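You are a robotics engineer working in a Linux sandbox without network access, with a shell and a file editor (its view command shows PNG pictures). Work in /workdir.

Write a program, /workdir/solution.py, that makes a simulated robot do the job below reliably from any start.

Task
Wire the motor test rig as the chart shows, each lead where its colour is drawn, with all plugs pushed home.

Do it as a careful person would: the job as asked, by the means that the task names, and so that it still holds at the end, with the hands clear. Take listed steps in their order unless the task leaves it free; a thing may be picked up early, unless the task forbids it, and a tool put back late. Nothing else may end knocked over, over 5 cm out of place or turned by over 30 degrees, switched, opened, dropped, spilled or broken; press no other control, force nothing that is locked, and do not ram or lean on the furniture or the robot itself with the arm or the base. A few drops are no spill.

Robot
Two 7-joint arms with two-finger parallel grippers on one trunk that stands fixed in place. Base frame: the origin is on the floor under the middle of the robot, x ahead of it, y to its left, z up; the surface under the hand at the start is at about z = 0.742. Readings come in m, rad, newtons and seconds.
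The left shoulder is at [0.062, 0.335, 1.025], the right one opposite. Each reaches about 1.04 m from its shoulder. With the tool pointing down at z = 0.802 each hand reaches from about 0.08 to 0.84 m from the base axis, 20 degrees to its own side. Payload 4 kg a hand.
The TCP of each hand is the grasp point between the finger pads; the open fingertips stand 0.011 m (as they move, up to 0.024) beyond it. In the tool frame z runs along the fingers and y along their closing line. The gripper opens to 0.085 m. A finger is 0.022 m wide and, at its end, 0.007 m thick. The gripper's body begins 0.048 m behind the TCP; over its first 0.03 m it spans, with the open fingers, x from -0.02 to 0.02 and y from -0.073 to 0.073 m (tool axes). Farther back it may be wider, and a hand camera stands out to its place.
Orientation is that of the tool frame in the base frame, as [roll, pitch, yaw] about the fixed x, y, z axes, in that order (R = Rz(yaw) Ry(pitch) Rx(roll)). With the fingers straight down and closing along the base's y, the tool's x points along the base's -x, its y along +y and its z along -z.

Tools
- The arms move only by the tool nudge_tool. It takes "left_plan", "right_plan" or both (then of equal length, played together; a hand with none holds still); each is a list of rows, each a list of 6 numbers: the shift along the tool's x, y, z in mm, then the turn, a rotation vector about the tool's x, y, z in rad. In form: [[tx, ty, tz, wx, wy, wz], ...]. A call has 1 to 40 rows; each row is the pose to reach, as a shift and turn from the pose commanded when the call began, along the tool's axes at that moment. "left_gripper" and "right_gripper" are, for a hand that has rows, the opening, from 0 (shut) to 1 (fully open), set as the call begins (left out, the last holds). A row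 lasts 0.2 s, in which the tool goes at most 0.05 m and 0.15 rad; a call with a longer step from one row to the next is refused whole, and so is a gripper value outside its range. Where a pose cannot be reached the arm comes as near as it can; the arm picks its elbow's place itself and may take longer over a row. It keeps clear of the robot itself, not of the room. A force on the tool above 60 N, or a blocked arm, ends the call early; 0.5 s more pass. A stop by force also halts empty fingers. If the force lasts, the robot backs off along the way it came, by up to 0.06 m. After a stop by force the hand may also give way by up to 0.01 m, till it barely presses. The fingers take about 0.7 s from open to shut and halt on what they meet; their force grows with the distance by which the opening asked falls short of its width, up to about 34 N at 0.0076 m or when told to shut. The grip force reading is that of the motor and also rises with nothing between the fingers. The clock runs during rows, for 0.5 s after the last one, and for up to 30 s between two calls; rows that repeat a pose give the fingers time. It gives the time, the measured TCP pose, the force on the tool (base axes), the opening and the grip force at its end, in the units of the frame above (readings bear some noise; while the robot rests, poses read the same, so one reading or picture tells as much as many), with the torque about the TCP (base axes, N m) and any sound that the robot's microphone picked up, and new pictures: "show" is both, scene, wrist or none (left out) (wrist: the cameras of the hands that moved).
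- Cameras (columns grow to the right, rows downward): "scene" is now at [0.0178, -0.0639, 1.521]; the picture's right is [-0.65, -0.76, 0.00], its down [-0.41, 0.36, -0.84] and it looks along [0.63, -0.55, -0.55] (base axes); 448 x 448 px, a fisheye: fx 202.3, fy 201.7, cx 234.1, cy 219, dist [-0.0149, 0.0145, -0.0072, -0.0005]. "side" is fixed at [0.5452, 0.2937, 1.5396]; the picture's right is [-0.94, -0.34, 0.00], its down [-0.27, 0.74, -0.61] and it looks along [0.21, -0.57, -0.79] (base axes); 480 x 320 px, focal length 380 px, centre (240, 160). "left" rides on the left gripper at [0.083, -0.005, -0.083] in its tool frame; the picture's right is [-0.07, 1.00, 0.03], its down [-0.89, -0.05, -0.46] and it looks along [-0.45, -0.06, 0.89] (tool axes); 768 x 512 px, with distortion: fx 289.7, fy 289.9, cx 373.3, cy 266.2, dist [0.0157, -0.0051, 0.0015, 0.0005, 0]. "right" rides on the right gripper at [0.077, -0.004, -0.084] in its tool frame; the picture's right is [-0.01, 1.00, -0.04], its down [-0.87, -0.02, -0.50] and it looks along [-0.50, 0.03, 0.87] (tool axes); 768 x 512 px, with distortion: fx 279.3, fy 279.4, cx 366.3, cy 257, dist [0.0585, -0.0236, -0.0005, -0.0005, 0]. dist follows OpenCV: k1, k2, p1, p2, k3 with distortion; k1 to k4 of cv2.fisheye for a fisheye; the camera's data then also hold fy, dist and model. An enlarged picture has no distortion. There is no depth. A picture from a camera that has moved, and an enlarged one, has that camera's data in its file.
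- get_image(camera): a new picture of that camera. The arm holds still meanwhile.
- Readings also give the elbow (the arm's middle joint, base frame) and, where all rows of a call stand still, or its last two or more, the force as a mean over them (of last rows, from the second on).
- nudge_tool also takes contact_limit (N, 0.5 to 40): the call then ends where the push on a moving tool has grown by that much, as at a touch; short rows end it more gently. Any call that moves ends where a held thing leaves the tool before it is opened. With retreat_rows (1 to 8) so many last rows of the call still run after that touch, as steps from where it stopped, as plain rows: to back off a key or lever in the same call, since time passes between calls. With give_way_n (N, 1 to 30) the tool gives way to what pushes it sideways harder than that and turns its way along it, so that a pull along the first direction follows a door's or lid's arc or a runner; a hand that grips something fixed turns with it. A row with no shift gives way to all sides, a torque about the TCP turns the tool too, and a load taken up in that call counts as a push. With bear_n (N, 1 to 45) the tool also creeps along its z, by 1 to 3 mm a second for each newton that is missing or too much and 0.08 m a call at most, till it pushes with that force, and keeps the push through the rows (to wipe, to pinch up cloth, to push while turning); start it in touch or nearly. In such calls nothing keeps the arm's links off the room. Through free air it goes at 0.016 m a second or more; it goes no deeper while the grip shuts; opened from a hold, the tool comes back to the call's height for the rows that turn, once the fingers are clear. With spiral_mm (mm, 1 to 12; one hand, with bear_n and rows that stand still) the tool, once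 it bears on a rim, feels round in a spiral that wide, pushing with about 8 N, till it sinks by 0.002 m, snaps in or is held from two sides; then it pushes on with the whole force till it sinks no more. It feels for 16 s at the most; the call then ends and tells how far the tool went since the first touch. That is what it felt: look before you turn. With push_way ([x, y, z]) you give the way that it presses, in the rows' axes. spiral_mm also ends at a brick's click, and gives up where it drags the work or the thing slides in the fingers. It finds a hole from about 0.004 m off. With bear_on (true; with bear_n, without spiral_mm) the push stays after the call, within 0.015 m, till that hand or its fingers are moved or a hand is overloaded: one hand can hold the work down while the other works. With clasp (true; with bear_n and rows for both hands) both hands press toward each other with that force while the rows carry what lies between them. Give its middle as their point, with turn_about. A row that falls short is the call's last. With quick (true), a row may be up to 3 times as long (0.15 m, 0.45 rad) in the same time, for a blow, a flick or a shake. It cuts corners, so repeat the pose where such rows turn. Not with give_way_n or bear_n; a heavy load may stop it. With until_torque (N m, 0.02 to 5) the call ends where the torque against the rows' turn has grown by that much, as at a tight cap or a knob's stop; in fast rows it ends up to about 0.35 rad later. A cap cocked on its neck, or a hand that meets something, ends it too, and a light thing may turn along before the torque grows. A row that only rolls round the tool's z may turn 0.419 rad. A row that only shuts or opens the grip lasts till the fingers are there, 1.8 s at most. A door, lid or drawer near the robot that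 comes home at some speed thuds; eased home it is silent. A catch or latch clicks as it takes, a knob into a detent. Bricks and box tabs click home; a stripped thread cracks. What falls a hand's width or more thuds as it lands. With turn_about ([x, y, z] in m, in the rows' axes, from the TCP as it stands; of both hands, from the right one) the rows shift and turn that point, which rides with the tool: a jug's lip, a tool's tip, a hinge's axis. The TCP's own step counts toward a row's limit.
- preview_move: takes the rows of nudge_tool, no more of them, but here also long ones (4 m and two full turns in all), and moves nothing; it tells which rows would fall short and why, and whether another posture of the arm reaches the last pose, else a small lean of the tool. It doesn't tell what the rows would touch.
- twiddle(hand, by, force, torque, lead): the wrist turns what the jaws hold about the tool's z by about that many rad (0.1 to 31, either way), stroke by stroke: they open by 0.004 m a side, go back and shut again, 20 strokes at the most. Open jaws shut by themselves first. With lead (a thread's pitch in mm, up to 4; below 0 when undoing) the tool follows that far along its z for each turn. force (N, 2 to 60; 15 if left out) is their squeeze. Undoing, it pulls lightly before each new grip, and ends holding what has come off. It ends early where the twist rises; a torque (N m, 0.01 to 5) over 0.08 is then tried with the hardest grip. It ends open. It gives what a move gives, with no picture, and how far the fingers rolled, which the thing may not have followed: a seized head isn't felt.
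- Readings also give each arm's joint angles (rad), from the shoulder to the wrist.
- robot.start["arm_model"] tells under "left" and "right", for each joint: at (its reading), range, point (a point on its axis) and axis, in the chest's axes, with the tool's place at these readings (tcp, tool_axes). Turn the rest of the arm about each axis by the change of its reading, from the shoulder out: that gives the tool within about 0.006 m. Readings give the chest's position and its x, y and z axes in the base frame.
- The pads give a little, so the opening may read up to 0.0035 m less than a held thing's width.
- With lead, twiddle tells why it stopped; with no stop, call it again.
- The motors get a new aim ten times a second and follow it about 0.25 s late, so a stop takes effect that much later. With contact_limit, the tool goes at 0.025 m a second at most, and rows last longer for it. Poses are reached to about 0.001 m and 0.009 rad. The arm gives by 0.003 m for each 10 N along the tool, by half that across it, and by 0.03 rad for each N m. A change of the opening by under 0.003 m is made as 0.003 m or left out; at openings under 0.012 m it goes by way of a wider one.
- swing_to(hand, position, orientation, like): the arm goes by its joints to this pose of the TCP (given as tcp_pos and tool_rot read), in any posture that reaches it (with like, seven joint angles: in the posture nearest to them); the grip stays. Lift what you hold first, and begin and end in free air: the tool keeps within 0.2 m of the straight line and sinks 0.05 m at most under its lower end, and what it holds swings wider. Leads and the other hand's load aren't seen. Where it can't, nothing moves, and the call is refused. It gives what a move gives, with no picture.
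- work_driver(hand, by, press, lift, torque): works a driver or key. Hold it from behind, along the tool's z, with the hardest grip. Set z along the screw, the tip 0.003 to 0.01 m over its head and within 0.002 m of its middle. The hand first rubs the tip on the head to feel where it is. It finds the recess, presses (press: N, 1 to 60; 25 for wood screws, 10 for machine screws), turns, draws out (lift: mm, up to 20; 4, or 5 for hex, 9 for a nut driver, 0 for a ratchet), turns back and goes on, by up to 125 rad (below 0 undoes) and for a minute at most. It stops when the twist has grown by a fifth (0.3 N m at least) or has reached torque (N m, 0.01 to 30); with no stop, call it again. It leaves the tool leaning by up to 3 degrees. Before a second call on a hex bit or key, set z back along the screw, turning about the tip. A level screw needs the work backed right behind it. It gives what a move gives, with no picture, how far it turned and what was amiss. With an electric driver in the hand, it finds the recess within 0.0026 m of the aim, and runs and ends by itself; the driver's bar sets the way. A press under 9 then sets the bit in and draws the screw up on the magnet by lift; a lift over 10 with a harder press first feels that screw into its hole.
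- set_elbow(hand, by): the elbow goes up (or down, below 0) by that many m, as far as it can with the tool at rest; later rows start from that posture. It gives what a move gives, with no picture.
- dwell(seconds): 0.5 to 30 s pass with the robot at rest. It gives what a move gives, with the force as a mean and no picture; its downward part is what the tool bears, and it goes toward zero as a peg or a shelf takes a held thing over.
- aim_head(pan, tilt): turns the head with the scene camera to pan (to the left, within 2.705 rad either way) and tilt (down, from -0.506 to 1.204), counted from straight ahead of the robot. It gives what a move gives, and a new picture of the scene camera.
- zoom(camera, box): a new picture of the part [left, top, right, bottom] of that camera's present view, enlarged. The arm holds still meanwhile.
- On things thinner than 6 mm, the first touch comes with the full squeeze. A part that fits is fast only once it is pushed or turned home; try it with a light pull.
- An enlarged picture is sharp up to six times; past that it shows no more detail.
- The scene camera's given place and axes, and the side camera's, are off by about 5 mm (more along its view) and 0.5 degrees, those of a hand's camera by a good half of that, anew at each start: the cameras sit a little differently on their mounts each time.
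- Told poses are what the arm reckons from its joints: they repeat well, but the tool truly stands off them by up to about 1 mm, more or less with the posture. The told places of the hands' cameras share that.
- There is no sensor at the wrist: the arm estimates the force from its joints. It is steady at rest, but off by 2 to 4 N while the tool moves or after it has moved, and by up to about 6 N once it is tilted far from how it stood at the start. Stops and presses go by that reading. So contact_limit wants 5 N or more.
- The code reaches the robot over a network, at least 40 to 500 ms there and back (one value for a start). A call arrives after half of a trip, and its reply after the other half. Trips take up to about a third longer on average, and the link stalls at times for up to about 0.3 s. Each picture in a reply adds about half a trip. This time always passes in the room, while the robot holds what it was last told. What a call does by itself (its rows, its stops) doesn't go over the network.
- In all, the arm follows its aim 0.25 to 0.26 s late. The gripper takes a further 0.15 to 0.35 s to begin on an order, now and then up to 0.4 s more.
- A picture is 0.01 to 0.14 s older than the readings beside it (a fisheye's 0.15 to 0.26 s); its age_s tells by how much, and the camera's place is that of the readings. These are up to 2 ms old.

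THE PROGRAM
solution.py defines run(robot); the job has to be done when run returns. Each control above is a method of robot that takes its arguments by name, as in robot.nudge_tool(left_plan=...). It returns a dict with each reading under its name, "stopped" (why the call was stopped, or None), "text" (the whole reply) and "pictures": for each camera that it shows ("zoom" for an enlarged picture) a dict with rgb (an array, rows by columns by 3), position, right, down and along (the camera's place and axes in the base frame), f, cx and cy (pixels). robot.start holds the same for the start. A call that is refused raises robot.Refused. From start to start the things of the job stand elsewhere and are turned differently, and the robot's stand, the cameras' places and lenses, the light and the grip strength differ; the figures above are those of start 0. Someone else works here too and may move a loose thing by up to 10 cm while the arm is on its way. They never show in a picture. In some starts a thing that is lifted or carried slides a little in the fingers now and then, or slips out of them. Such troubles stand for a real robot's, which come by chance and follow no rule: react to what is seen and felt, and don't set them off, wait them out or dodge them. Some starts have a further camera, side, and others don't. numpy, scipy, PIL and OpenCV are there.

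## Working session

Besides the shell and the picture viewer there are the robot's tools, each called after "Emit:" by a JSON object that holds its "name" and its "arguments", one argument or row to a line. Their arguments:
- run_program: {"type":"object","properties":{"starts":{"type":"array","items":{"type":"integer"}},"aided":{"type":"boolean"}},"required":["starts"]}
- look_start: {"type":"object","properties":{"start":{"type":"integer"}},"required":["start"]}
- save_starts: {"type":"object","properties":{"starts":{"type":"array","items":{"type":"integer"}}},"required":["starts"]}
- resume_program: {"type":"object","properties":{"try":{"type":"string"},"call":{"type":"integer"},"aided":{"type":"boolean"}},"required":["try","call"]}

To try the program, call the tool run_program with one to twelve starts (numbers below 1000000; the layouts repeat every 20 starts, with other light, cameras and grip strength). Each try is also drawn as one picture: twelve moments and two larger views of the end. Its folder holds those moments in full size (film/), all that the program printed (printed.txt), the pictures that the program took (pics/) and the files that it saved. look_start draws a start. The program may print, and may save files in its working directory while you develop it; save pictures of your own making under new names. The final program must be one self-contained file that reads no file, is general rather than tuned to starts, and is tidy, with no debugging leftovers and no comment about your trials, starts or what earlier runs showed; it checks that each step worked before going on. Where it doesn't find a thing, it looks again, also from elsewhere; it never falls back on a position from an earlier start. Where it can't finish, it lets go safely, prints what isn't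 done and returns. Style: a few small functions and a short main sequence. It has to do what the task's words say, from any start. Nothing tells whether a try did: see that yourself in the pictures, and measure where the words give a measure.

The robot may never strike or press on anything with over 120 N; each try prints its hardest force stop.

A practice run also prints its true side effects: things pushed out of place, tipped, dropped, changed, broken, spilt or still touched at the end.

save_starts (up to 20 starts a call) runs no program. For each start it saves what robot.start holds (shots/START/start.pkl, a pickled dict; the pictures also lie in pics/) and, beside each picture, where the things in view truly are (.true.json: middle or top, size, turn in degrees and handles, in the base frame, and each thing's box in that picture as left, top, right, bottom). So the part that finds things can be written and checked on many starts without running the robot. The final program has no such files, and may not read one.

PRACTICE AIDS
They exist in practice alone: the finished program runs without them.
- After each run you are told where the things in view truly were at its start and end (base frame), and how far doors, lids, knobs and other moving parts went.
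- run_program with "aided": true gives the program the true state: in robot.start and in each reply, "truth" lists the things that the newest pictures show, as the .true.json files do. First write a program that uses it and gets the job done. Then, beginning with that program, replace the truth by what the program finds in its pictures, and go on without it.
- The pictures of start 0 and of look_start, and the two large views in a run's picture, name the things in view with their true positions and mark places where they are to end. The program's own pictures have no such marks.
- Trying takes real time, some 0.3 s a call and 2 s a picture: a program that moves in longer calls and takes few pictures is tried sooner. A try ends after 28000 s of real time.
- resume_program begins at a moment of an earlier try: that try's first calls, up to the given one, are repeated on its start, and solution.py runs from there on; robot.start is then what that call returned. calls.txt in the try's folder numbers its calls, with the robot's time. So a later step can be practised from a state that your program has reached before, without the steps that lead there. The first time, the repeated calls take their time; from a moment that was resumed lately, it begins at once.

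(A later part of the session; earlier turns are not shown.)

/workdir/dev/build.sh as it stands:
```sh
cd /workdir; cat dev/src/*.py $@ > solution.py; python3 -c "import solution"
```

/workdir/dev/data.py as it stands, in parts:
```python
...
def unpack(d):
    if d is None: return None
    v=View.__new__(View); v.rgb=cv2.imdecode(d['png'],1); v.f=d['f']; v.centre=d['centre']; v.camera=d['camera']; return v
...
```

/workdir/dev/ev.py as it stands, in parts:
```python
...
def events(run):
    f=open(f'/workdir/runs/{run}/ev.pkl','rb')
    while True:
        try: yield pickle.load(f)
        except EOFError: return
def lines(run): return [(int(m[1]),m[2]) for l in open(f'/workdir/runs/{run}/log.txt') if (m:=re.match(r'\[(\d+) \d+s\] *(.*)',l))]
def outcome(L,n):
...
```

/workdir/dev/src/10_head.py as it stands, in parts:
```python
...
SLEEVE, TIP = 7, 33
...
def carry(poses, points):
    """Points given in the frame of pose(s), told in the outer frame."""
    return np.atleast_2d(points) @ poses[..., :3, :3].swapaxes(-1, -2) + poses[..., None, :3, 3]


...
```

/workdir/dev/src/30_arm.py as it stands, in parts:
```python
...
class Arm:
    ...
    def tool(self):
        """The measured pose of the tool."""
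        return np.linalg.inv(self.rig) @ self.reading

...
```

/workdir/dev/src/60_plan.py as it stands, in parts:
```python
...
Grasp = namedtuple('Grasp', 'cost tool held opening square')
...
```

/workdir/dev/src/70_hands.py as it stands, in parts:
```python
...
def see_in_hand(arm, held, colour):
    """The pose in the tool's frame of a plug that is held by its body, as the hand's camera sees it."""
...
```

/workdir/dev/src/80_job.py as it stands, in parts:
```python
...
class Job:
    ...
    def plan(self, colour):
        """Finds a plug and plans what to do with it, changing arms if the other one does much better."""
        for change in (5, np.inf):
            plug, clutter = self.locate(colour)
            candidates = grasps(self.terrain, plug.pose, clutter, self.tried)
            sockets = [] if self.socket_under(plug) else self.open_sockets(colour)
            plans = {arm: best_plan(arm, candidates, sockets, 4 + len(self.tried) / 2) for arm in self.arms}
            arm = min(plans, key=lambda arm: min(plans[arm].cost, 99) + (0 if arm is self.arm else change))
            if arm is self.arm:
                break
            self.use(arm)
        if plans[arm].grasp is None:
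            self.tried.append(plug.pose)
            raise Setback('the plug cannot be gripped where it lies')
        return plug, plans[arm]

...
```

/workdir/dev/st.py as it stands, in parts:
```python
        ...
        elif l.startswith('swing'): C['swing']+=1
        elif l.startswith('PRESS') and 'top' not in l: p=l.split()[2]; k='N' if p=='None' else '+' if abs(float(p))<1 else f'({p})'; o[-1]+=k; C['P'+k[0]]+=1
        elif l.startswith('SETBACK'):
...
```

View /workdir/view/a.png

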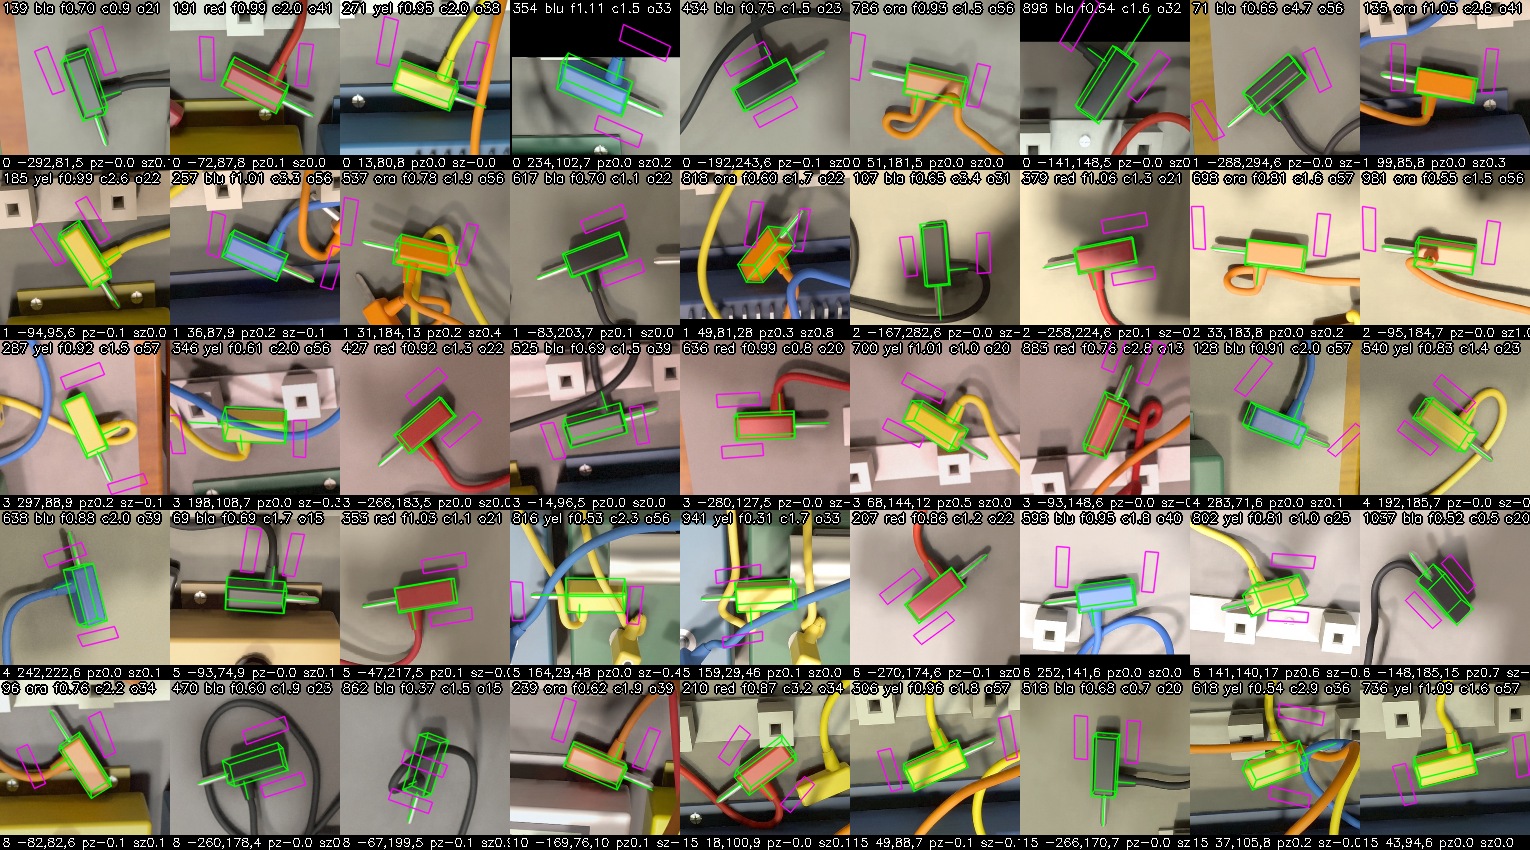

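```bash
cd /workdir/dev; cat > t20.py <<'E'
from ev import *
R=[];D=[]
for r in sum((runs(n) for n in sys.argv[1].split(',')),[]):
    L=lines(r); cost={n:float(l.split()[1]) for n,l in L if l.startswith('plan')}
    for e in events(r):
        if e['kind']=='inspect': last=e
        if e['kind']=='plan':
            g=Grasp(*e['grasp']); P=last['plug'][0]; y=P[:3,:3].T@g.tool[:3,1]; t=outcome(L,e['n'])
            if not t: continue
            bad='LOST' in t or 'nothing' in t or 'fingers' in t or 'the.plug' in t
            if e['socket'] is None: R.append((g.opening,np.degrees(np.arcsin(abs(y[2]))),bad,g.cost))
            else: D.append((cost[e['n']],g.cost,bad,'P' in t))
R=np.array(R); D=np.array(D)
for a,b in ((0,17),(17,27),(27,37),(37,48),(48,70)):
    print('open',a,b,[f"{c}-{d}°: {int(R[m,2].sum())}/{m.sum()}" for c,d in ((0,15),(15,40),(40,65),(65,91)) if (m:=(R[:,0]>a)&(R[:,0]<=b)&(R[:,1]>=c)&(R[:,1]<d)).any()])
for a,b in ((0,3),(3,4),(4,5),(5,6),(6,7),(7,20)): m=(D[:,0]>a)&(D[:,0]<=b); print('plan',a,b,m.sum(),'grasp bad',D[m,2].sum(),'pressed',D[m,3].sum())
for a,b in ((0,1.2),(1.2,1.8),(1.8,2.5),(2.5,3.3),(3.3,20)): m=(D[:,1]>a)&(D[:,1]<=b); print('grasp',a,b,m.sum(),'grasp bad',D[m,2].sum(),'pressed',D[m,3].sum())
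E
python3 t20.py 13
```

```text
open 0 17 ['0-15°: 1/6', '65-91°: 1/5']
open 17 27 ['0-15°: 1/38']
open 27 37 ['0-15°: 1/6', '15-40°: 2/6']
open 37 48 ['15-40°: 0/1', '40-65°: 1/15', '65-91°: 5/24']
open 48 70 ['65-91°: 2/64']
plan 0 3 63 grasp bad 2.0 pressed 54.0
plan 3 4 28 grasp bad 2.0 pressed 22.0
plan 4 5 18 grasp bad 4.0 pressed 8.0
plan 5 6 19 grasp bad 2.0 pressed 11.0
plan 6 7 9 grasp bad 4.0 pressed 5.0
plan 7 20 3 grasp bad 1.0 pressed 2.0
grasp 0 1.2 62 grasp bad 2.0 pressed 51.0
grasp 1.2 1.8 29 grasp bad 1.0 pressed 25.0
grasp 1.8 2.5 18 grasp bad 4.0 pressed 7.0
grasp 2.5 3.3 17 grasp bad 4.0 pressed 11.0
grasp 3.3 20 14 grasp bad 4.0 pressed 8.0
```

```bash
cd /workdir; sed -i 's|sockets, 4 + len(self.tried) / 2)|sockets, 5 + len(self.tried))|' dev/src/80_job.py; sh dev/build.sh dev/dbg.py; cd dev; cat > t18.py <<'E'
from ev import *
import types
D=[]
for r in runs(sys.argv[1])[:5]:
  for e in events(r):
    if e['kind']=='hand':
        v=unpack(e['views'][0]); a=types.SimpleNamespace(tool=np.eye(4),grey=e['grey'],picture=lambda *a:v,width=12)
        try: P=see_in_hand(a,e['held'],e['plug'][1])
        except Setback: print('slip',r,e['n'],e['plug'][2]); continue
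        D.append(((carry(P,TIP*Z)-carry(e['plug'][0],TIP*Z))@P[:3,:3])[0])
print(len(D),np.percentile(abs(np.array(D)),[50,90,100],axis=0))
E
python3 t18.py 13
```

```text
96 [[ 0.18  0.32  0.31]
 [ 0.59  1.09  0.92]
 [12.39 16.06  3.81]]
```

Emit:
{"name": "run_program", "arguments": {
  "starts": [7,9,11,12,13,14,17,18,24,1,2,16]
}}

```text
start 7: the program ran to its end; ended at 2420 s after 1197 calls; force stops 1, the hardest at 88 N; side effects: none; picture: runs/014_start7/film.png
truly, at the start (base frame, m): black lead middle [0.69, -0.101, 0.745]; black plug middle [0.623, 0.018, 0.738], turned 170.0 degrees; black plug middle [0.687, -0.208, 0.741], turned -112.0 degrees; red lead middle [0.725, -0.035, 0.738]; red plug middle [0.702, 0.038, 0.738], turned 136.0 degrees; red plug middle [0.761, -0.151, 0.738], turned -147.0 degrees; orange lead middle [0.696, -0.432, 0.741]; orange plug middle [0.682, -0.532, 0.739], turned 174.0 degrees; orange plug middle [0.642, -0.443, 0.739], turned 58.0 degrees; yellow lead middle [0.7, -0.482, 0.741]; yellow plug middle [0.647, -0.514, 0.738], turned -58.0 degrees; yellow plug middle [0.669, -0.585, 0.738], turned -110.0 degrees; blue lead middle [0.715, -0.469, 0.745]; blue plug middle [0.744, -0.423, 0.738], turned 115.0 degrees; blue plug middle [0.652, -0.548, 0.738], turned -178.0 degrees; knurled nut middle [0.554, 0.181, 0.74], turned -44.0 degrees
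truly, at the end (base frame, m): black lead middle [0.59, -0.122, 0.776]; black plug middle [0.529, -0.206, 0.752], turned -157.0 degrees; black plug middle [0.589, -0.039, 0.782], turned -129.0 degrees; red lead middle [0.634, -0.1, 0.781]; red plug middle [0.579, -0.138, 0.778], turned -36.0 degrees; red plug middle [0.586, -0.077, 0.778], turned -112.0 degrees; orange lead middle [0.614, -0.305, 0.781]; orange plug middle [0.567, -0.285, 0.778], turned -135.0 degrees; orange plug middle [0.576, -0.183, 0.778], turned -127.0 degrees; yellow lead middle [0.672, -0.441, 0.757]; yellow plug middle [0.638, -0.45, 0.742], turned 139.0 degrees; yellow plug middle [0.693, -0.366, 0.74], turned 1.0 degrees; blue lead middle [0.585, -0.41, 0.783]; blue plug middle [0.559, -0.372, 0.784], turned -149.0 degrees; blue plug middle [0.552, -0.475, 0.782], turned -104.0 degrees
TIME [0, 1, 2, 3, 5, 9]
sim 2420 real 3221 cpu 422

start 9: the program ran to its end; ended at 1747 s after 837 calls; force stops 1, the hardest at 60 N; side effects: none; picture: runs/014_start9/film.png
truly, at the start (base frame, m): black lead middle [0.791, -0.158, 0.742]; black plug middle [0.803, -0.238, 0.745], turned -102.0 degrees; black plug middle [0.672, -0.159, 0.747], turned -128.0 degrees; red lead middle [0.828, -0.203, 0.742]; red plug middle [0.791, -0.155, 0.745], turned 143.0 degrees; red plug middle [0.779, -0.202, 0.744], turned 87.0 degrees; orange lead middle [0.732, -0.164, 0.743]; orange plug middle [0.776, -0.035, 0.744], turned 36.0 degrees; orange plug middle [0.724, -0.248, 0.744], turned -5.0 degrees; yellow lead middle [0.684, -0.507, 0.753]; yellow plug middle [0.604, -0.557, 0.744], turned -101.0 degrees; yellow plug middle [0.665, -0.585, 0.744], turned -132.0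 degrees; blue lead middle [0.717, -0.405, 0.749]; blue plug middle [0.662, -0.312, 0.744], turned -92.0 degrees; blue plug middle [0.751, -0.335, 0.744], turned -178.0 degrees; knurled nut middle [0.536, 0.152, 0.745], turned -127.0 degrees
truly, at the end (base frame, m): black lead middle [0.64, -0.173, 0.783]; black plug middle [0.579, -0.265, 0.784], turned -142.0 degrees; black plug middle [0.598, -0.055, 0.784], turned -87.0 degrees; red lead middle [0.61, -0.159, 0.787]; red plug middle [0.594, -0.098, 0.784], turned -133.0 degrees; red plug middle [0.588, -0.163, 0.784], turned -141.0 degrees; orange lead middle [0.613, -0.244, 0.79]; orange plug middle [0.585, -0.202, 0.784], turned -118.0 degrees; orange plug middle [0.575, -0.305, 0.784], turned -146.0 degrees; yellow lead middle [0.61, -0.413, 0.793]; yellow plug middle [0.572, -0.35, 0.784], turned -126.0 degrees; yellow plug middle [0.563, -0.455, 0.784], turned -103.0 degrees; blue lead middle [0.603, -0.433, 0.799]; blue plug middle [0.569, -0.389, 0.784], turned -114.0 degrees; blue plug middle [0.56, -0.496, 0.784], turned -114.0 degrees
filled [0, 1, 2, 3, 4, 5, 6, 7, 8, 9]
sim 1747 real 2155 cpu 143

start 11: the program ran to its end; ended at 1329 s after 664 calls; force stops 2, the hardest at 60 N; side effects: none; picture: runs/014_start11/film.png
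truly, at the start (base frame, m): black lead middle [0.855, 0.054, 0.757]; black plug middle [0.762, 0.029, 0.752], turned 53.0 degrees; black plug middle [0.813, 0.001, 0.754], turned -91.0 degrees; red lead middle [0.736, -0.132, 0.755]; red plug middle [0.699, -0.189, 0.756], turned 148.0 degrees; red plug middle [0.704, -0.049, 0.754], turned -2.0 degrees; orange lead middle [0.737, -0.369, 0.751]; orange plug middle [0.712, -0.347, 0.752], turned -174.0 degrees; orange plug middle [0.692, -0.478, 0.756], turned 153.0 degrees; yellow lead middle [0.77, -0.409, 0.758]; yellow plug middle [0.78, -0.558, 0.752], turned 157.0 degrees; yellow plug middle [0.708, -0.295, 0.754], turned -82.0 degrees; blue lead middle [0.807, -0.544, 0.753]; blue plug middle [0.71, -0.533, 0.752], turned -124.0 degrees; blue plug middle [0.747, -0.576, 0.753], turned 142.0 degrees; knurled nut middle [0.628, 0.195, 0.753], turned -136.0 degrees
truly, at the end (base frame, m): black lead middle [0.676, -0.166, 0.789]; black plug middle [0.625, -0.053, 0.792], turned -127.0 degrees; black plug middle [0.618, -0.26, 0.792], turned -145.0 degrees; red lead middle [0.656, -0.158, 0.799]; red plug middle [0.623, -0.094, 0.792], turned -149.0 degrees; red plug middle [0.622, -0.157, 0.795], turned -121.0 degrees; orange lead middle [0.684, -0.253, 0.788]; orange plug middle [0.617, -0.3, 0.792], turned -145.0 degrees; orange plug middle [0.62, -0.198, 0.792], turned -143.0 degrees; yellow lead middle [0.653, -0.434, 0.813]; yellow plug middle [0.612, -0.454, 0.792], turned -151.0 degrees; yellow plug middle [0.611, -0.346, 0.792], turned 148.0 degrees; blue lead middle [0.656, -0.425, 0.795]; blue plug middle [0.613, -0.49, 0.792], turned -96.0 degrees; blue plug middle [0.615, -0.385, 0.792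], turned -128.0 degrees
filled [0, 1, 2, 3, 4, 5, 6, 7, 8, 9]
sim 1329 real 1686 cpu 119

start 12: the program ran to its end; ended at 2424 s after 1301 calls; force stops 0; side effects: none; picture: runs/014_start12/film.png
truly, at the start (base frame, m): black lead middle [0.843, -0.056, 0.745]; black plug middle [0.784, -0.003, 0.743], turned 95.0 degrees; black plug middle [0.775, -0.165, 0.743], turned -89.0 degrees; red lead middle [0.714, -0.189, 0.746]; red plug middle [0.697, -0.328, 0.743], turned -35.0 degrees; red plug middle [0.725, -0.146, 0.765], turned -91.0 degrees; orange lead middle [0.725, -0.139, 0.752]; orange plug middle [0.76, -0.273, 0.744], turned -149.0 degrees; orange plug middle [0.688, -0.029, 0.745], turned -1.0 degrees; yellow lead middle [0.782, -0.508, 0.746]; yellow plug middle [0.701, -0.492, 0.744], turned 178.0 degrees; yellow plug middle [0.705, -0.543, 0.744], turned 114.0 degrees; blue lead middle [0.677, -0.41, 0.745]; blue plug middle [0.64, -0.499, 0.745], turned 118.0 degrees; blue plug middle [0.691, -0.289, 0.743], turned 155.0 degrees; knurled nut middle [0.557, 0.159, 0.745], turned -92.0 degrees
truly, at the end (base frame, m): black lead middle [0.674, -0.113, 0.776]; black plug middle [0.604, -0.003, 0.784], turned -127.0 degrees; black plug middle [0.602, -0.206, 0.784], turned -68.0 degrees; red lead middle [0.714, -0.186, 0.747]; red plug middle [0.692, -0.328, 0.743], turned 138.0 degrees; red plug middle [0.725, -0.146, 0.765], turned -85.0 degrees; orange lead middle [0.64, -0.182, 0.782]; orange plug middle [0.601, -0.25, 0.783], turned -129.0 degrees; orange plug middle [0.603, -0.148, 0.785], turned -118.0 degrees; yellow lead middle [0.672, -0.343, 0.774]; yellow plug middle [0.6, -0.401, 0.783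], turned -95.0 degrees; yellow plug middle [0.601, -0.295, 0.783], turned -120.0 degrees; blue lead middle [0.684, -0.387, 0.769]; blue plug middle [0.599, -0.441, 0.783], turned -106.0 degrees; blue plug middle [0.691, -0.289, 0.743], turned -47.0 degrees
TIME [0, 3, 4, 5, 6, 8, 9]
sim 2424 real 2532 cpu 279

start 13: the program ran to its end; ended at 2424 s after 1094 calls; force stops 0; side effects: none; picture: runs/014_start13/film.png
truly, at the start (base frame, m): black lead middle [0.726, -0.196, 0.748]; black plug middle [0.693, -0.089, 0.746], turned -149.0 degrees; black plug middle [0.785, -0.151, 0.746], turned 120.0 degrees; red lead middle [0.696, 0.028, 0.759]; red plug middle [0.688, 0.029, 0.747], turned -11.0 degrees; red plug middle [0.689, 0.073, 0.749], turned -144.0 degrees; orange lead middle [0.765, -0.041, 0.752]; orange plug middle [0.751, 0.06, 0.747], turned 64.0 degrees; orange plug middle [0.688, -0.181, 0.75], turned -172.0 degrees; yellow lead middle [0.718, -0.42, 0.753]; yellow plug middle [0.676, -0.47, 0.746], turned 176.0 degrees; yellow plug middle [0.767, -0.498, 0.746], turned -70.0 degrees; blue lead middle [0.783, -0.408, 0.747]; blue plug middle [0.819, -0.454, 0.746], turned -174.0 degrees; blue plug middle [0.724, -0.361, 0.749], turned 180.0 degrees; knurled nut middle [0.619, 0.196, 0.748], turned -133.0 degrees
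truly, at the end (base frame, m): black lead middle [0.669, -0.117, 0.774]; black plug middle [0.606, 0.014, 0.786], turned -127.0 degrees; black plug middle [0.61, -0.19, 0.786], turned -82.0 degrees; red lead middle [0.629, -0.117, 0.788]; red plug middle [0.608, -0.091, 0.786], turned -120.0 degrees; red plug middle [0.606, -0.027, 0.786], turned -139.0 degrees; orange lead middle [0.69, -0.2, 0.777]; orange plug middle [0.609, -0.13, 0.786], turned -110.0 degrees; orange plug middle [0.609, -0.233, 0.786], turned -130.0 degrees; yellow lead middle [0.661, -0.334, 0.79]; yellow plug middle [0.612, -0.385, 0.79], turned -102.0 degrees; yellow plug middle [0.61, -0.279, 0.786], turned -121.0 degrees; blue lead middle [0.686, -0.287, 0.796]; blue plug middle [0.612, -0.318, 0.786], turned -100.0 degrees; blue plug middle [0.691, -0.316, 0.766], turned 94.0 degrees; crossbar middle [0.59, 0.483, 0.75], turned -96.0 degrees
TIME [0, 1, 2, 3, 4, 5, 6, 7, 8]
sim 2424 real 2644 cpu 217

start 14: the program ran to its end; ended at 1618 s after 806 calls; force stops 2, the hardest at 99 N; side effects: none; picture: runs/014_start14/film.png
truly, at the start (base frame, m): black lead middle [0.761, -0.23, 0.752]; black plug middle [0.77, -0.163, 0.753], turned 89.0 degrees; black plug middle [0.661, -0.305, 0.757], turned 85.0 degrees; red lead middle [0.824, -0.234, 0.752]; red plug middle [0.8, -0.082, 0.753], turned 163.0 degrees; red plug middle [0.796, -0.326, 0.754], turned 98.0 degrees; orange lead middle [0.678, -0.368, 0.759]; orange plug middle [0.659, -0.246, 0.759], turned -101.0 degrees; orange plug middle [0.632, -0.485, 0.757], turned 88.0 degrees; yellow lead middle [0.648, -0.592, 0.76]; yellow plug middle [0.619, -0.575, 0.753], turned 18.0 degrees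; yellow plug middle [0.641, -0.662, 0.753], turned -137.0 degrees; blue lead middle [0.742, -0.572, 0.754]; blue plug middle [0.674, -0.565, 0.755], turned -39.0 degrees; blue plug middle [0.79, -0.58, 0.756], turned 152.0 degrees; knurled nut middle [0.594, 0.018, 0.754], turned -119.0 degrees
truly, at the end (base frame, m): black lead middle [0.585, -0.243, 0.8]; black plug middle [0.601, -0.154, 0.793], turned -109.0 degrees; black plug middle [0.569, -0.36, 0.793], turned -131.0 degrees; red lead middle [0.576, -0.219, 0.806]; red plug middle [0.584, -0.26, 0.793], turned -145.0 degrees; red plug middle [0.594, -0.195, 0.793], turned -138.0 degrees; orange lead middle [0.596, -0.355, 0.803]; orange plug middle [0.576, -0.3, 0.793], turned -163.0 degrees; orange plug middle [0.563, -0.4, 0.793], turned -132.0 degrees; yellow lead middle [0.597, -0.527, 0.8]; yellow plug middle [0.555, -0.446, 0.793], turned -161.0 degrees; yellow plug middle [0.541, -0.55, 0.793], turned -118.0 degrees; blue lead middle [0.582, -0.522, 0.806]; blue plug middle [0.535, -0.59, 0.793], turned -116.0 degrees; blue plug middle [0.551, -0.483, 0.793], turned -105.0 degrees
filled [0, 1, 2, 3, 4, 5, 6, 7, 8, 9]
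sim 1618 real 2173 cpu 166

start 17: the program ran to its end; ended at 2425 s after 1138 calls; force stops 0; side effects: none; picture: runs/014_start17/film.png
truly, at the start (base frame, m): black lead middle [0.771, -0.096, 0.767]; black plug middle [0.732, -0.162, 0.755], turned -9.0 degrees; black plug middle [0.714, -0.071, 0.756], turned 107.0 degrees; red lead middle [0.721, -0.28, 0.754]; red plug middle [0.635, -0.366, 0.758], turned -4.0 degrees; red plug middle [0.722, -0.282, 0.755], turned -119.0 degrees; orange lead middle [0.705, -0.241, 0.764]; orange plug middle [0.664, -0.168, 0.756], turned -55.0 degrees; orange plug middle [0.663, -0.246, 0.756], turned 170.0 degrees; yellow lead middle [0.785, -0.509, 0.763]; yellow plug middle [0.705, -0.47, 0.755], turned -45.0 degrees; yellow plug middle [0.699, -0.513, 0.755], turned -14.0 degrees; blue lead middle [0.713, -0.552, 0.756]; blue plug middle [0.642, -0.542, 0.755], turned 154.0 degrees; blue plug middle [0.669, -0.619, 0.755], turned -145.0 degrees; knurled nut middle [0.55, 0.126, 0.756], turned -111.0 degrees
truly, at the end (base frame, m): black lead middle [0.609, -0.202, 0.796]; black plug middle [0.563, -0.305, 0.795], turned -128.0 degrees; black plug middle [0.579, -0.098, 0.795], turned -107.0 degrees; red lead middle [0.599, -0.255, 0.808]; red plug middle [0.569, -0.205, 0.795], turned -153.0 degrees; red plug middle [0.573, -0.14, 0.795], turned -171.0 degrees; orange lead middle [0.613, -0.323, 0.816]; orange plug middle [0.622, -0.321, 0.799], turned -114.0 degrees; orange plug middle [0.56, -0.346, 0.795], turned -134.0 degrees; yellow lead middle [0.576, -0.438, 0.812]; yellow plug middle [0.547, -0.499, 0.795], turned -159.0 degrees; yellow plug middle [0.555, -0.385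, 0.795], turned -20.0 degrees; blue lead middle [0.605, -0.478, 0.79]; blue plug middle [0.547, -0.536, 0.795], turned -105.0 degrees; blue plug middle [0.553, -0.432, 0.795], turned -146.0 degrees
TIME [0, 1, 2, 4, 5, 6, 7, 8, 9]
sim 2425 real 2795 cpu 229

start 18: the program ran to its end; ended at 2426 s after 1148 calls; force stops 0; side effects: none; picture: runs/014_start18/film.png
truly, at the start (base frame, m): black lead middle [0.848, -0.07, 0.744]; black plug middle [0.77, -0.035, 0.748], turned 76.0 degrees; black plug middle [0.809, -0.034, 0.747], turned 154.0 degrees; red lead middle [0.661, -0.219, 0.774]; red plug middle [0.67, -0.105, 0.747], turned -136.0 degrees; red plug middle [0.669, -0.188, 0.747], turned 34.0 degrees; orange lead middle [0.764, -0.078, 0.745]; orange plug middle [0.715, 0.068, 0.747], turned 153.0 degrees; orange plug middle [0.758, -0.098, 0.747], turned -162.0 degrees; yellow lead middle [0.678, -0.383, 0.75]; yellow plug middle [0.661, -0.485, 0.75], turned 138.0 degrees; yellow plug middle [0.688, -0.242, 0.748], turned 180.0 degrees; blue lead middle [0.741, -0.442, 0.745]; blue plug middle [0.678, -0.341, 0.748], turned -14.0 degrees; blue plug middle [0.768, -0.548, 0.748], turned 155.0 degrees; knurled nut middle [0.567, 0.149, 0.748], turned -76.0 degrees
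truly, at the end (base frame, m): black lead middle [0.628, -0.157, 0.796]; black plug middle [0.588, -0.025, 0.793], turned -127.0 degrees; black plug middle [0.587, -0.23, 0.787], turned -94.0 degrees; red lead middle [0.655, -0.115, 0.788]; red plug middle [0.588, -0.065, 0.787], turned -124.0 degrees; red plug middle [0.587, -0.124, 0.787], turned -38.0 degrees; orange lead middle [0.577, -0.206, 0.79]; orange plug middle [0.585, -0.266, 0.787], turned -34.0 degrees; orange plug middle [0.58, -0.166, 0.796], turned 78.0 degrees; yellow lead middle [0.677, -0.382, 0.75]; yellow plug middle [0.661, -0.485, 0.75], turned 138.0 degrees; yellow plug middle [0.687, -0.242, 0.748], turned 179.0 degrees; blue lead middle [0.741, -0.442, 0.745]; blue plug middle [0.678, -0.341, 0.748], turned -14.0 degrees; blue plug middle [0.768, -0.548, 0.748], turned 155.0 degrees
TIME [1, 2, 4, 5]
sim 2426 real 2946 cpu 345

start 24: the program ran to its end; ended at 2429 s after 1349 calls; force stops 1, the hardest at 60 N; side effects: none; picture: runs/014_start24/film.png
truly, at the start (base frame, m): black lead middle [0.629, 0.552, 0.752]; black plug middle [0.612, 0.557, 0.75], turned 156.0 degrees; black plug middle [0.622, 0.468, 0.75], turned -175.0 degrees; red lead middle [0.694, 0.46, 0.752]; red plug middle [0.67, 0.364, 0.75], turned -20.0 degrees; red plug middle [0.758, 0.404, 0.75], turned 125.0 degrees; orange lead middle [0.629, 0.439, 0.754]; orange plug middle [0.703, 0.307, 0.755], turned -7.0 degrees; orange plug middle [0.541, 0.576, 0.75], turned 15.0 degrees; yellow lead middle [0.749, 0.294, 0.755]; yellow plug middle [0.624, 0.329, 0.75], turned -21.0 degrees; yellow plug middle [0.819, 0.209, 0.75], turned -158.0 degrees; blue lead middle [0.87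, 0.128, 0.748]; blue plug middle [0.916, 0.077, 0.751], turned -87.0 degrees; blue plug middle [0.837, 0.041, 0.75], turned -161.0 degrees; square pillar middle [0.475, 0.657, 0.811], turned -87.0 degrees
truly, at the end (base frame, m): black lead middle [0.567, 0.323, 0.793]; black plug middle [0.617, 0.376, 0.757], turned 128.0 degrees; black plug middle [0.456, 0.387, 0.8], turned -113.0 degrees; red lead middle [0.694, 0.461, 0.752]; red plug middle [0.664, 0.369, 0.75], turned -34.0 degrees; red plug middle [0.758, 0.404, 0.75], turned 134.0 degrees; orange lead middle [0.563, 0.29, 0.809]; orange plug middle [0.64, 0.245, 0.802], turned -72.0 degrees; orange plug middle [0.546, 0.274, 0.791], turned -168.0 degrees; yellow lead middle [0.607, 0.246, 0.798]; yellow plug middle [0.701, 0.23, 0.75], turned -70.0 degrees; yellow plug middle [0.638, 0.168, 0.79], turned 36.0 degrees; blue lead middle [0.718, 0.106, 0.8]; blue plug middle [0.738, 0.049, 0.795], turned -129.0 degrees; blue plug middle [0.665, 0.138, 0.79], turned 11.0 degrees; square pillar middle [0.475, 0.657, 0.811], turned -87.0 degrees
TIME [3, 6, 7]
sim 2429 real 2766 cpu 367

start 1: the program ran to its end; ended at 2420 s after 1216 calls; force stops 0; side effects: none; picture: runs/014_start1/film.png
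truly, at the start (base frame, m): black lead middle [0.863, 0.035, 0.746]; black plug middle [0.874, 0.115, 0.738], turned 63.0 degrees; black plug middle [0.814, 0.077, 0.738], turned -147.0 degrees; red lead middle [0.786, 0.004, 0.738]; red plug middle [0.714, 0.131, 0.739], turned 71.0 degrees; red plug middle [0.777, -0.118, 0.738], turned -166.0 degrees; orange lead middle [0.708, -0.189, 0.749]; orange plug middle [0.688, -0.276, 0.742], turned -9.0 degrees; orange plug middle [0.68, -0.143, 0.74], turned 15.0 degrees; yellow lead middle [0.718, -0.269, 0.738]; yellow plug middle [0.687, -0.1, 0.738], turned 121.0 degrees; yellow plug middle [0.691, -0.429, 0.741], turned -46.0 degrees; blue lead middle [0.784, -0.299, 0.762]; blue plug middle [0.825, -0.329, 0.739], turned 111.0 degrees; blue plug middle [0.69, -0.234, 0.741], turned 28.0 degrees; knurled nut middle [0.587, 0.188, 0.74], turned -81.0 degrees
truly, at the end (base frame, m): black lead middle [0.671, -0.096, 0.77]; black plug middle [0.595, 0.027, 0.778], turned -133.0 degrees; black plug middle [0.604, -0.177, 0.778], turned -87.0 degrees; red lead middle [0.707, 0.026, 0.751]; red plug middle [0.74, 0.158, 0.739], turned 43.0 degrees; red plug middle [0.597, -0.012, 0.778], turned -121.0 degrees; orange lead middle [0.616, -0.155, 0.785]; orange plug middle [0.605, -0.219, 0.778], turned -132.0 degrees; orange plug middle [0.602, -0.116, 0.778], turned -108.0 degrees; yellow lead middle [0.667, -0.337, 0.784]; yellow plug middle [0.612, -0.37, 0.778], turned -104.0 degrees; yellow plug middle [0.607, -0.266, 0.778], turned -138.0 degrees; blue lead middle [0.646, -0.34, 0.787]; blue plug middle [0.609, -0.305, 0.778], turned -125.0 degrees; blue plug middle [0.614, -0.41, 0.778], turned -103.0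 degrees
TIME [1, 3, 4, 6, 7, 8, 9]
sim 2420 real 2794 cpu 253

start 2: the program ran to its end; ended at 2430 s after 1261 calls; force stops 2, the hardest at 61 N; side effects: none; picture: runs/014_start2/film.png
truly, at the start (base frame, m): black lead middle [0.866, -0.175, 0.737]; black plug middle [0.868, -0.233, 0.737], turned -107.0 degrees; black plug middle [0.828, -0.137, 0.737], turned 91.0 degrees; red lead middle [0.778, -0.262, 0.735]; red plug middle [0.759, -0.08, 0.737], turned -86.0 degrees; red plug middle [0.778, -0.43, 0.737], turned 18.0 degrees; orange lead middle [0.686, -0.439, 0.743]; orange plug middle [0.67, -0.357, 0.741], turned -112.0 degrees; orange plug middle [0.619, -0.539, 0.737], turned -20.0 degrees; yellow lead middle [0.748, -0.567, 0.75]; yellow plug middle [0.696, -0.513, 0.737], turned -114.0 degrees; yellow plug middle [0.696, -0.61, 0.737], turned 96.0 degrees; blue lead middle [0.694, -0.392, 0.742]; blue plug middle [0.752, -0.235, 0.737], turned 117.0 degrees; blue plug middle [0.628, -0.524, 0.746], turned 165.0 degrees; black detector middle [0.672, 0.069, 0.743], turned -46.0 degrees
truly, at the end (base frame, m): black lead middle [0.65, -0.233, 0.77]; black plug middle [0.577, -0.329, 0.777], turned -88.0 degrees; black plug middle [0.614, -0.127, 0.777], turned -110.0 degrees; red lead middle [0.668, -0.208, 0.77]; red plug middle [0.607, -0.167, 0.777], turned -124.0 degrees; red plug middle [0.595, -0.231, 0.777], turned -119.0 degrees; orange lead middle [0.608, -0.374, 0.785]; orange plug middle [0.588, -0.273, 0.79], turned -78.0 degrees; orange plug middle [0.568, -0.37, 0.777], turned -125.0 degrees; yellow lead middle [0.542, -0.469, 0.789]; yellow plug middle [0.537, -0.523, 0.777], turned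 -177.0 degrees; yellow plug middle [0.561, -0.414, 0.777], turned -97.0 degrees; blue lead middle [0.574, -0.46, 0.781]; blue plug middle [0.533, -0.559, 0.777], turned -108.0 degrees; blue plug middle [0.552, -0.45, 0.777], turned -49.0 degrees
TIME [0, 1, 2, 4, 5, 6, 7, 8, 9]
sim 2430 real 2896 cpu 259

start 16: the program ran to its end; ended at 2425 s after 1183 calls; force stops 0; side effects: none; picture: runs/014_start16/film.png
truly, at the start (base frame, m): black lead middle [0.737, -0.249, 0.765]; black plug middle [0.707, -0.251, 0.753], turned -169.0 degrees; black plug middle [0.723, -0.289, 0.751], turned 161.0 degrees; red lead middle [0.738, -0.262, 0.754]; red plug middle [0.715, -0.349, 0.751], turned 159.0 degrees; red plug middle [0.729, -0.192, 0.754], turned 13.0 degrees; orange lead middle [0.804, -0.169, 0.756]; orange plug middle [0.825, -0.269, 0.751], turned 142.0 degrees; orange plug middle [0.869, -0.046, 0.751], turned -9.0 degrees; yellow lead middle [0.792, -0.512, 0.748]; yellow plug middle [0.692, -0.48, 0.754], turned 176.0 degrees; yellow plug middle [0.757, -0.615, 0.752], turned 156.0 degrees; blue lead middle [0.736, -0.576, 0.751]; blue plug middle [0.739, -0.477, 0.773], turned -93.0 degrees; blue plug middle [0.642, -0.559, 0.751], turned 82.0 degrees; knurled nut middle [0.618, 0.156, 0.752], turned -62.0 degrees
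truly, at the end (base frame, m): black lead middle [0.695, -0.249, 0.781]; black plug middle [0.71, -0.211, 0.754], turned 50.0 degrees; black plug middle [0.746, -0.348, 0.753], turned 121.0 degrees; red lead middle [0.649, -0.176, 0.794]; red plug middle [0.635, -0.117, 0.791], turned -126.0 degrees; red plug middle [0.632, -0.181, 0.795], turned -92.0 degrees; orange lead middle [0.663, -0.271, 0.79]; orange plug middle [0.624, -0.324, 0.791], turned -119.0 degrees; orange plug middle [0.629, -0.222, 0.791], turned -130.0 degrees; yellow lead middle [0.678, -0.416, 0.784]; yellow plug middle [0.616, -0.478, 0.791], turned -142.0 degrees; yellow plug middle [0.622, -0.37, 0.791], turned -119.0 degrees; blue lead middle [0.693, -0.453, 0.77]; blue plug middle [0.737, -0.481, 0.773], turned -157.0 degrees; blue plug middle [0.621, -0.408, 0.791], turned -94.0 degrees
TIME [1, 3, 5, 6, 7, 8]
sim 2424 real 2892 cpu 246
```

```bash
cd /workdir/dev; sed -i "s/k='N' if p=='None'/k='N' if p in ('None','-inf')/" st.py; python3 st.py 14; grep -h -B3 -A2 "above\|60 N" ../runs/014_start{7,14,9,11}/log.txt | cut -c1-220 | head -60
```

```text
1 : calr |56 |62 |69 Kr_ K4~+ |144 |150 |157 |164 Kr_ K0+ Or_ O5ccc O5+ |333 O3~N |376 |382 |389 |395 |401 |412 |418 O3+ Yr_ Yr!fing Yr!held Y8!poseN |549 Y8+ |595 |601 |607 |614 |625 |631 |640 |646 |652 |659!found |665 |671 |677 |685 |698 |704 |713 |719 |725 |732!found |738 |744 |751 Y6+ B9+ B7~+ R1+ Rr!plug!look |935 |941 |947 |955 |964 |975 |981 |987 |993 |999!found |1005 |1011!look |1025 |1031 |1037 |1046 |1054 |1066 |1072 |1078 |1084 |1090!found |1096 |1102!look |1116 |1122 |1128 |1134 |1143 |1155 |1161 |1167 |1173 |1179!foundN+N++!end
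2 : calr |55 |61 |68 K0~+ |115 |121 Kr_ K4~+ B9~+ |229 B7~+ R2~+ Rr_ R1~+ Y8~+ Yr_ Y6~+ OrL Or_ O5~+ |572 Or_ O3~(7.6)(7.4)(7.6) |655 |661 |668 |675 |681 |693 |699 |705 |712 |718!found |724 |730 |737 |744 |750 |762 |768 |774 |781 |787!found |793 |799 |806 |813 |819 |831 |837 |843 |850 |856!found+++(8.0)(7.7)(7.4)++++++ |940 |946 |953 |960 |967 |979 |985 |991 |998 |1004!found |1010 |1016 |1023 |1030 |1036 |1050 |1056 |1062 |1069 |1075!found |1081 |1087 |1094 |1101 |1107 |1121 |1127 |1133 |1140 |1146!found |1152 |1158 |1165 |1172 |1178 |1192 |1198 |1204 |1211 |1217!found |1223 |1229 |1236 |1243 |1249!end
7 : calr |54 |63 |69 O5+ Or_ |138 |144 |151 Or!plug OrL!plug |193 OrL OrL!plug |231 |243 Or_ O3+ K0(1.5) |349 Kr_ K4!plug K4~N |445 |451 |458 |464 |470 |477 |486 |495 |501 |513 |520 |527 |533!found |539 |545 |552 |558 |565 |571 |580 |592 |598 |604 |611 |618 |624!found |630 |637 |645 |652 |658 |667 |673 |679 K4cc |708 |714 |723 |729 |736 |742 |751 |765 |771 |777 |784 |791 |797!found |803 |809 |816 |823 |829 |838 |844 |850 K4!plug R1+ |926 |932 |938 |944 R2+ Br_ Br!plug B9(2.7)(2.2)(1.9) Br!fing B7!plug |1116 |1122 |1129 Br_ B7!end
9 : calr |55 |61 |67 K4~+ Kr!plug Kr_ K0+ Y8~+ Yr_ Y6~+ Br_ Br_ B9~+ B7!held!held |428 |434 |440 |448 |456 |462 |471 B7~+ Or_ O3~+ O5!reach_ O5L!plug O5~+ Rr_ R1~+ R2~(1.0)++++++++++!end
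11 : calr |56 |62 |69 K0+ Kr_ K4+ R1(5.9)+ |219 |225 Rr_ R2~(2.0)(1.6) O5+ O3+ B9+ B7L!plug B7!fing B7!fing B7L!plug |471 B7~+ Y6~+ Y8+++(2.0)+++++++!end
12 : calr |56 |62 |69 K0+ K4!fing K4~+ Y8!pose_ Y8~+ Y6~+ Or!held O5~+ |345 |351 |358 |365 |371 |381 |387 |393 |400 Or_ O3~+ B9~+ |503 |509 B7!fing |530 |536 |543 |550 |560 |567 |579 |587 |595 B7!fing |616 |622 |629 |636 |646 |653 |665 |673 |681 B7!fing |702 |708 |714 |723 |730 |736 |745 |751 |757 |764!found |770 |776 |783 |792 |799 |805 |814 |820 |826 |833!found |839 |845 |852 |861 |868 |874 |883 |889 |895 |902!found |908 |914 |921 |929 |938 |945 |957 |965 |973 |979 B7!fing |1000 |1006 |1013 |1019 |1026 |1032 |1044 |1053 |1059 |1066 |1073 |1079 |1085!found |1091 |1103 |1109 |1117 |1127 |1136 |1142 |1148 |1154 |1160!found |1172 |1178 |1185 |1191 |1198 |1204 |1216 |1225 |1231 |1237 |1244 |1250 |1256!found |1262 |1268 |1274 |1283!end
13 : calr |56 |62 |69 Kr_ K4~+ K0!fing K0!fing K0~+ R1+ Rr!held |272 R2~N |317 |323 |330 |336 R2~+ Y8(1.9) Y6~+ Or_ O5~+ |519 Or_ O3c O3~+ B9L!slipN Br_ B7~+ |702 |708 |714 |722 |730 |736 |745 |751 |757 |764!found |770 |776 |783 |791 |804 |810 |819 |825 |831 |838!found |844 |850 |857 |864 |871 |885 |897 |905 |913 |919 |926 |933 |940!found |946 |952 |958 |968 |975 |981 |990 |996 |1002 |1009!found |1015 |1021 |1028 |1035 |1043 |1055 |1067 |1074 |1081 |1087!end
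14 : calr |56 |62 |69 K0+ |118 |124 |131 |137 |146 KrL!rose |169 |175 |184 |190 |199 |205 |217 |226 |232 Kr_ K4+ Or_ Or_ O5+ O3(1.7) Y8+ Y6+ Br_ B7+ B9L!slipN B9+ R1~+ |682 R2(1.4)+++(3.1)(3.7)+++++++!end
16 : calr |56 |62 |69 Or_ O3+ O5+ Rr!plug RrL_ R1+ Rr_ Rr_ R2~(3.6)(3.1)(2.7) |376 |382 |389 |395 |404 |410 |422 |430 |436 |443 |450 |456 |462!found |468 |474 |481 |487 |496 |502 |514 |522 |528 |535 |542 |549 |555!found Yr_ Y8~+ Y6+ |660 |666 |673 Br_ B7~N |739 |745 |751 |761 |770 |776 |785 Br_ B7~~!pin_ B7~+ |892 |898 |904 |914 |923 |929 |938 |944 |950 |957!found |963 |969 |976 |986 |995 |1001 |1010 |1016 |1022 |1029!found |1035 |1041 |1048 |1056 |1066 |1075 |1086 |1094 |1102 |1108 |1115 |1122 |1129!found Kr_ K4!end
17 : calr |57 |64 |71 K0~+ K4~+ Rr_ R2+ Rr_ R1~+ B9~+ B7+ O5!held!held O5!fing O5!fing |422 |428 O5+ |469 |475 |482 |488 |495 |509 |515 |521 |528 |534!found |540 |546 |553 |561 |568 |582 |588 |594 |601 |607!found |613 |619 |626 |633 |639 |653 |659 |665 |672 |678!found |684 |690 |697 |705 |712 |726 |732 |738 |745 |751!found Y8+ Yr_ Y6~N |856 |862 |868 |877 |885 |891 |900 Y6~++++N++++++ |998 |1004 |1011 |1018 |1024 |1038 |1044 |1050 |1057 |1063!found |1069 |1075 |1082 |1089 |1095 |1107 |1113 |1119 |1126!end
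18 : calr |56 |62 |69 Kr_ KrL K0(13.0)(13.0)(11.4) K4L!heldN K4~+ |245 |251 |258 |265 |271 |277 |289 |298 |304 |311 |318 |324 |330!found |336 |342 |349 |355 |362 |368 |380 |389 |395 |401 |408 |414 |420!found |426 |432 |439 |445 |452 |458 |470 |479 |485 |492 |499 |505 |511!found Or_ Or_ O5~+ O3~(13.1)(10.1)(7.3) |667 |673 |680 |687 |694 |706 |712 call |759 |766 |772!found |778 |784 |791 |797 |803!look |810 |816 |824 |831!found |837 |843 |851 |858 |866!look |873 |879 |886 |892!found |898 |904 |911 |917 |924!look |933 |939 |946 |952!found R1~~!pin_ R1+ |1053 Rr!held |1089 R2~+ Br!end
24 : call |55 |63 |69!look K0!pose |111!look |119!look |127 |133!look |142 |148!look |156!look |164!look |178 |184 Or_!look |215 |221 |228 |237!look |246 |252 |258 |265 |271!found |277 |283 |290 |298!look |308 |314 |320 |327 |333!found |339 |345 |352 |360!look |370 |376 |382 |389 |395!found |401 |407 |414 |423 |429 O3~+ |472 |478 |485 |493!look |503 |509 |515 |522 |528!found |534 |540 |547 |556 |562 |571 |577 |583 |590 |596!found |616 Y6+ |657 |663 |670 |677 |686 |695 |702!look |712 |724 |732 |739 |746!found |752 |758 |765 |772 |786 |794 |803!look |814 |820 |827 |834 |841!found |847 |853 |859 |866 |872!look Y8!held!held |911 Y8!held!held Y8!rose!held Yr!rose!held Y8!rose!held Br_ B7~+ |1082 B9~!pose |1123 |1129 |1135 |1142 |1150!look |1160 |1172 |1178 |1185!found |1191 |1197 |1203 |1212 |1218!look |1230 |1236 |1242 |1249!found |1255 |1261 |1267 |1274 |1281!look |1290 |1296 |1303 |1310!found |1316 |1322 |1328 |1335!end
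1068 swing; 135 P+; 62 spiral; 51 laid; 29 P(; 24 a place cannot be looked at <look_round look; 21 no orange plug was found <plan locate; 13 something is in the way of the fingers <advance pick; 13 the fingers missed the plug <advance pick; 13 no blue plug was found <plan locate; 12 a place cannot be looked at <calibrate look; 12 PN; 12 end <attempt <lambda>; 11 the hand was held up on its way <lay_down travel; 8 no red plug was found <plan locate; 6 cord; 6 no black plug was found <plan locate; 5 the hand was held up on its way <insert travel; 4 there is no way to a pose <_swing swing; 4 no yellow plug was found <plan locate; 4 the hand was held back as it rose <advance rise; 2 the plug has slipped <insert see_in_hand; 2 the pin did not find the socket <advance insert; 1 a pose is out of reach <insert travel; [224 496s]   play {'bear_n': 16, 'spiral_mm': 3} SANK  at [202.5  -4.   74. ] d [ 2.5 -0.1 -8.2] F [-1.2  1.8  2.5] w 12.0
[233 512s]   play {'contact_limit': 8} TOUCH  at [180.3   0.7  99.3] d [ 0.3  0.7 13.5] F [-1.9 -0.3  3.2] w 0.0
[234 514s]    heard: snap
[234 514s]   play {'bear_n': 45} the force on the tool passed its limit at 60 N (the readings are from after the   at [179.1   1.4  93.9] d [-0.9  2.4 -5.4] F [-2.1  0.5  5.1] w 0.0
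[235 515s]  PRESS 8 0.1
[241 521s]   scan [280.  43.   5.] yellow 1.05
--
[503 1008s]   swing [1. 0.] [ 0.3 -0.   0.5  0.  -0.4  0.   0.3] 
[507 1015s]   play {'contact_limit': 8} TOUCH  at [113.3   0.8  99.8] d [ 0.3  0.8 14. ] F [0.9 1.2 1.6] w 0.0
[508 1017s]    heard: snap
[508 1017s]   play {'bear_n': 45} the force on the tool passed its limit at 60 N (the readings are from after the   at [112.5   0.2  93.9] d [-0.7  1.1 -5.9] F [1.8 0.1 6.6] w 0.0
[509 1018s]  PRESS 7 0.1
[515 1025s]   scan [16. 85.  9.] yellow 0.66
--
[588 1189s]   swing [1. 0.] [ 0.3 -0.   0.6  0.  -0.4  0.   0.3] 
[592 1196s]   play {'contact_limit': 8} TOUCH  at [179.9  -0.   99.5] d [-0.1 -0.  13.7] F [1.3 1.1 0.6] w 0.0
[593 1198s]    heard: snap
[593 1198s]   play {'bear_n': 45} the force on the tool passed its limit at 60 N (the readings are from after the   at [180.4   0.1  94. ] d [ 0.8  1.9 -5.5] F [0.8 0.4 2.4] w 0.0
[594 1199s]  PRESS 8 0.2
[597 1206s]   play {'contact_limit': 8} TOUCH  at [-220.2   -0.3   93.9] d [-0.2 -0.3  8.1] F [2.5 2.5 0.7] w 0.0
```

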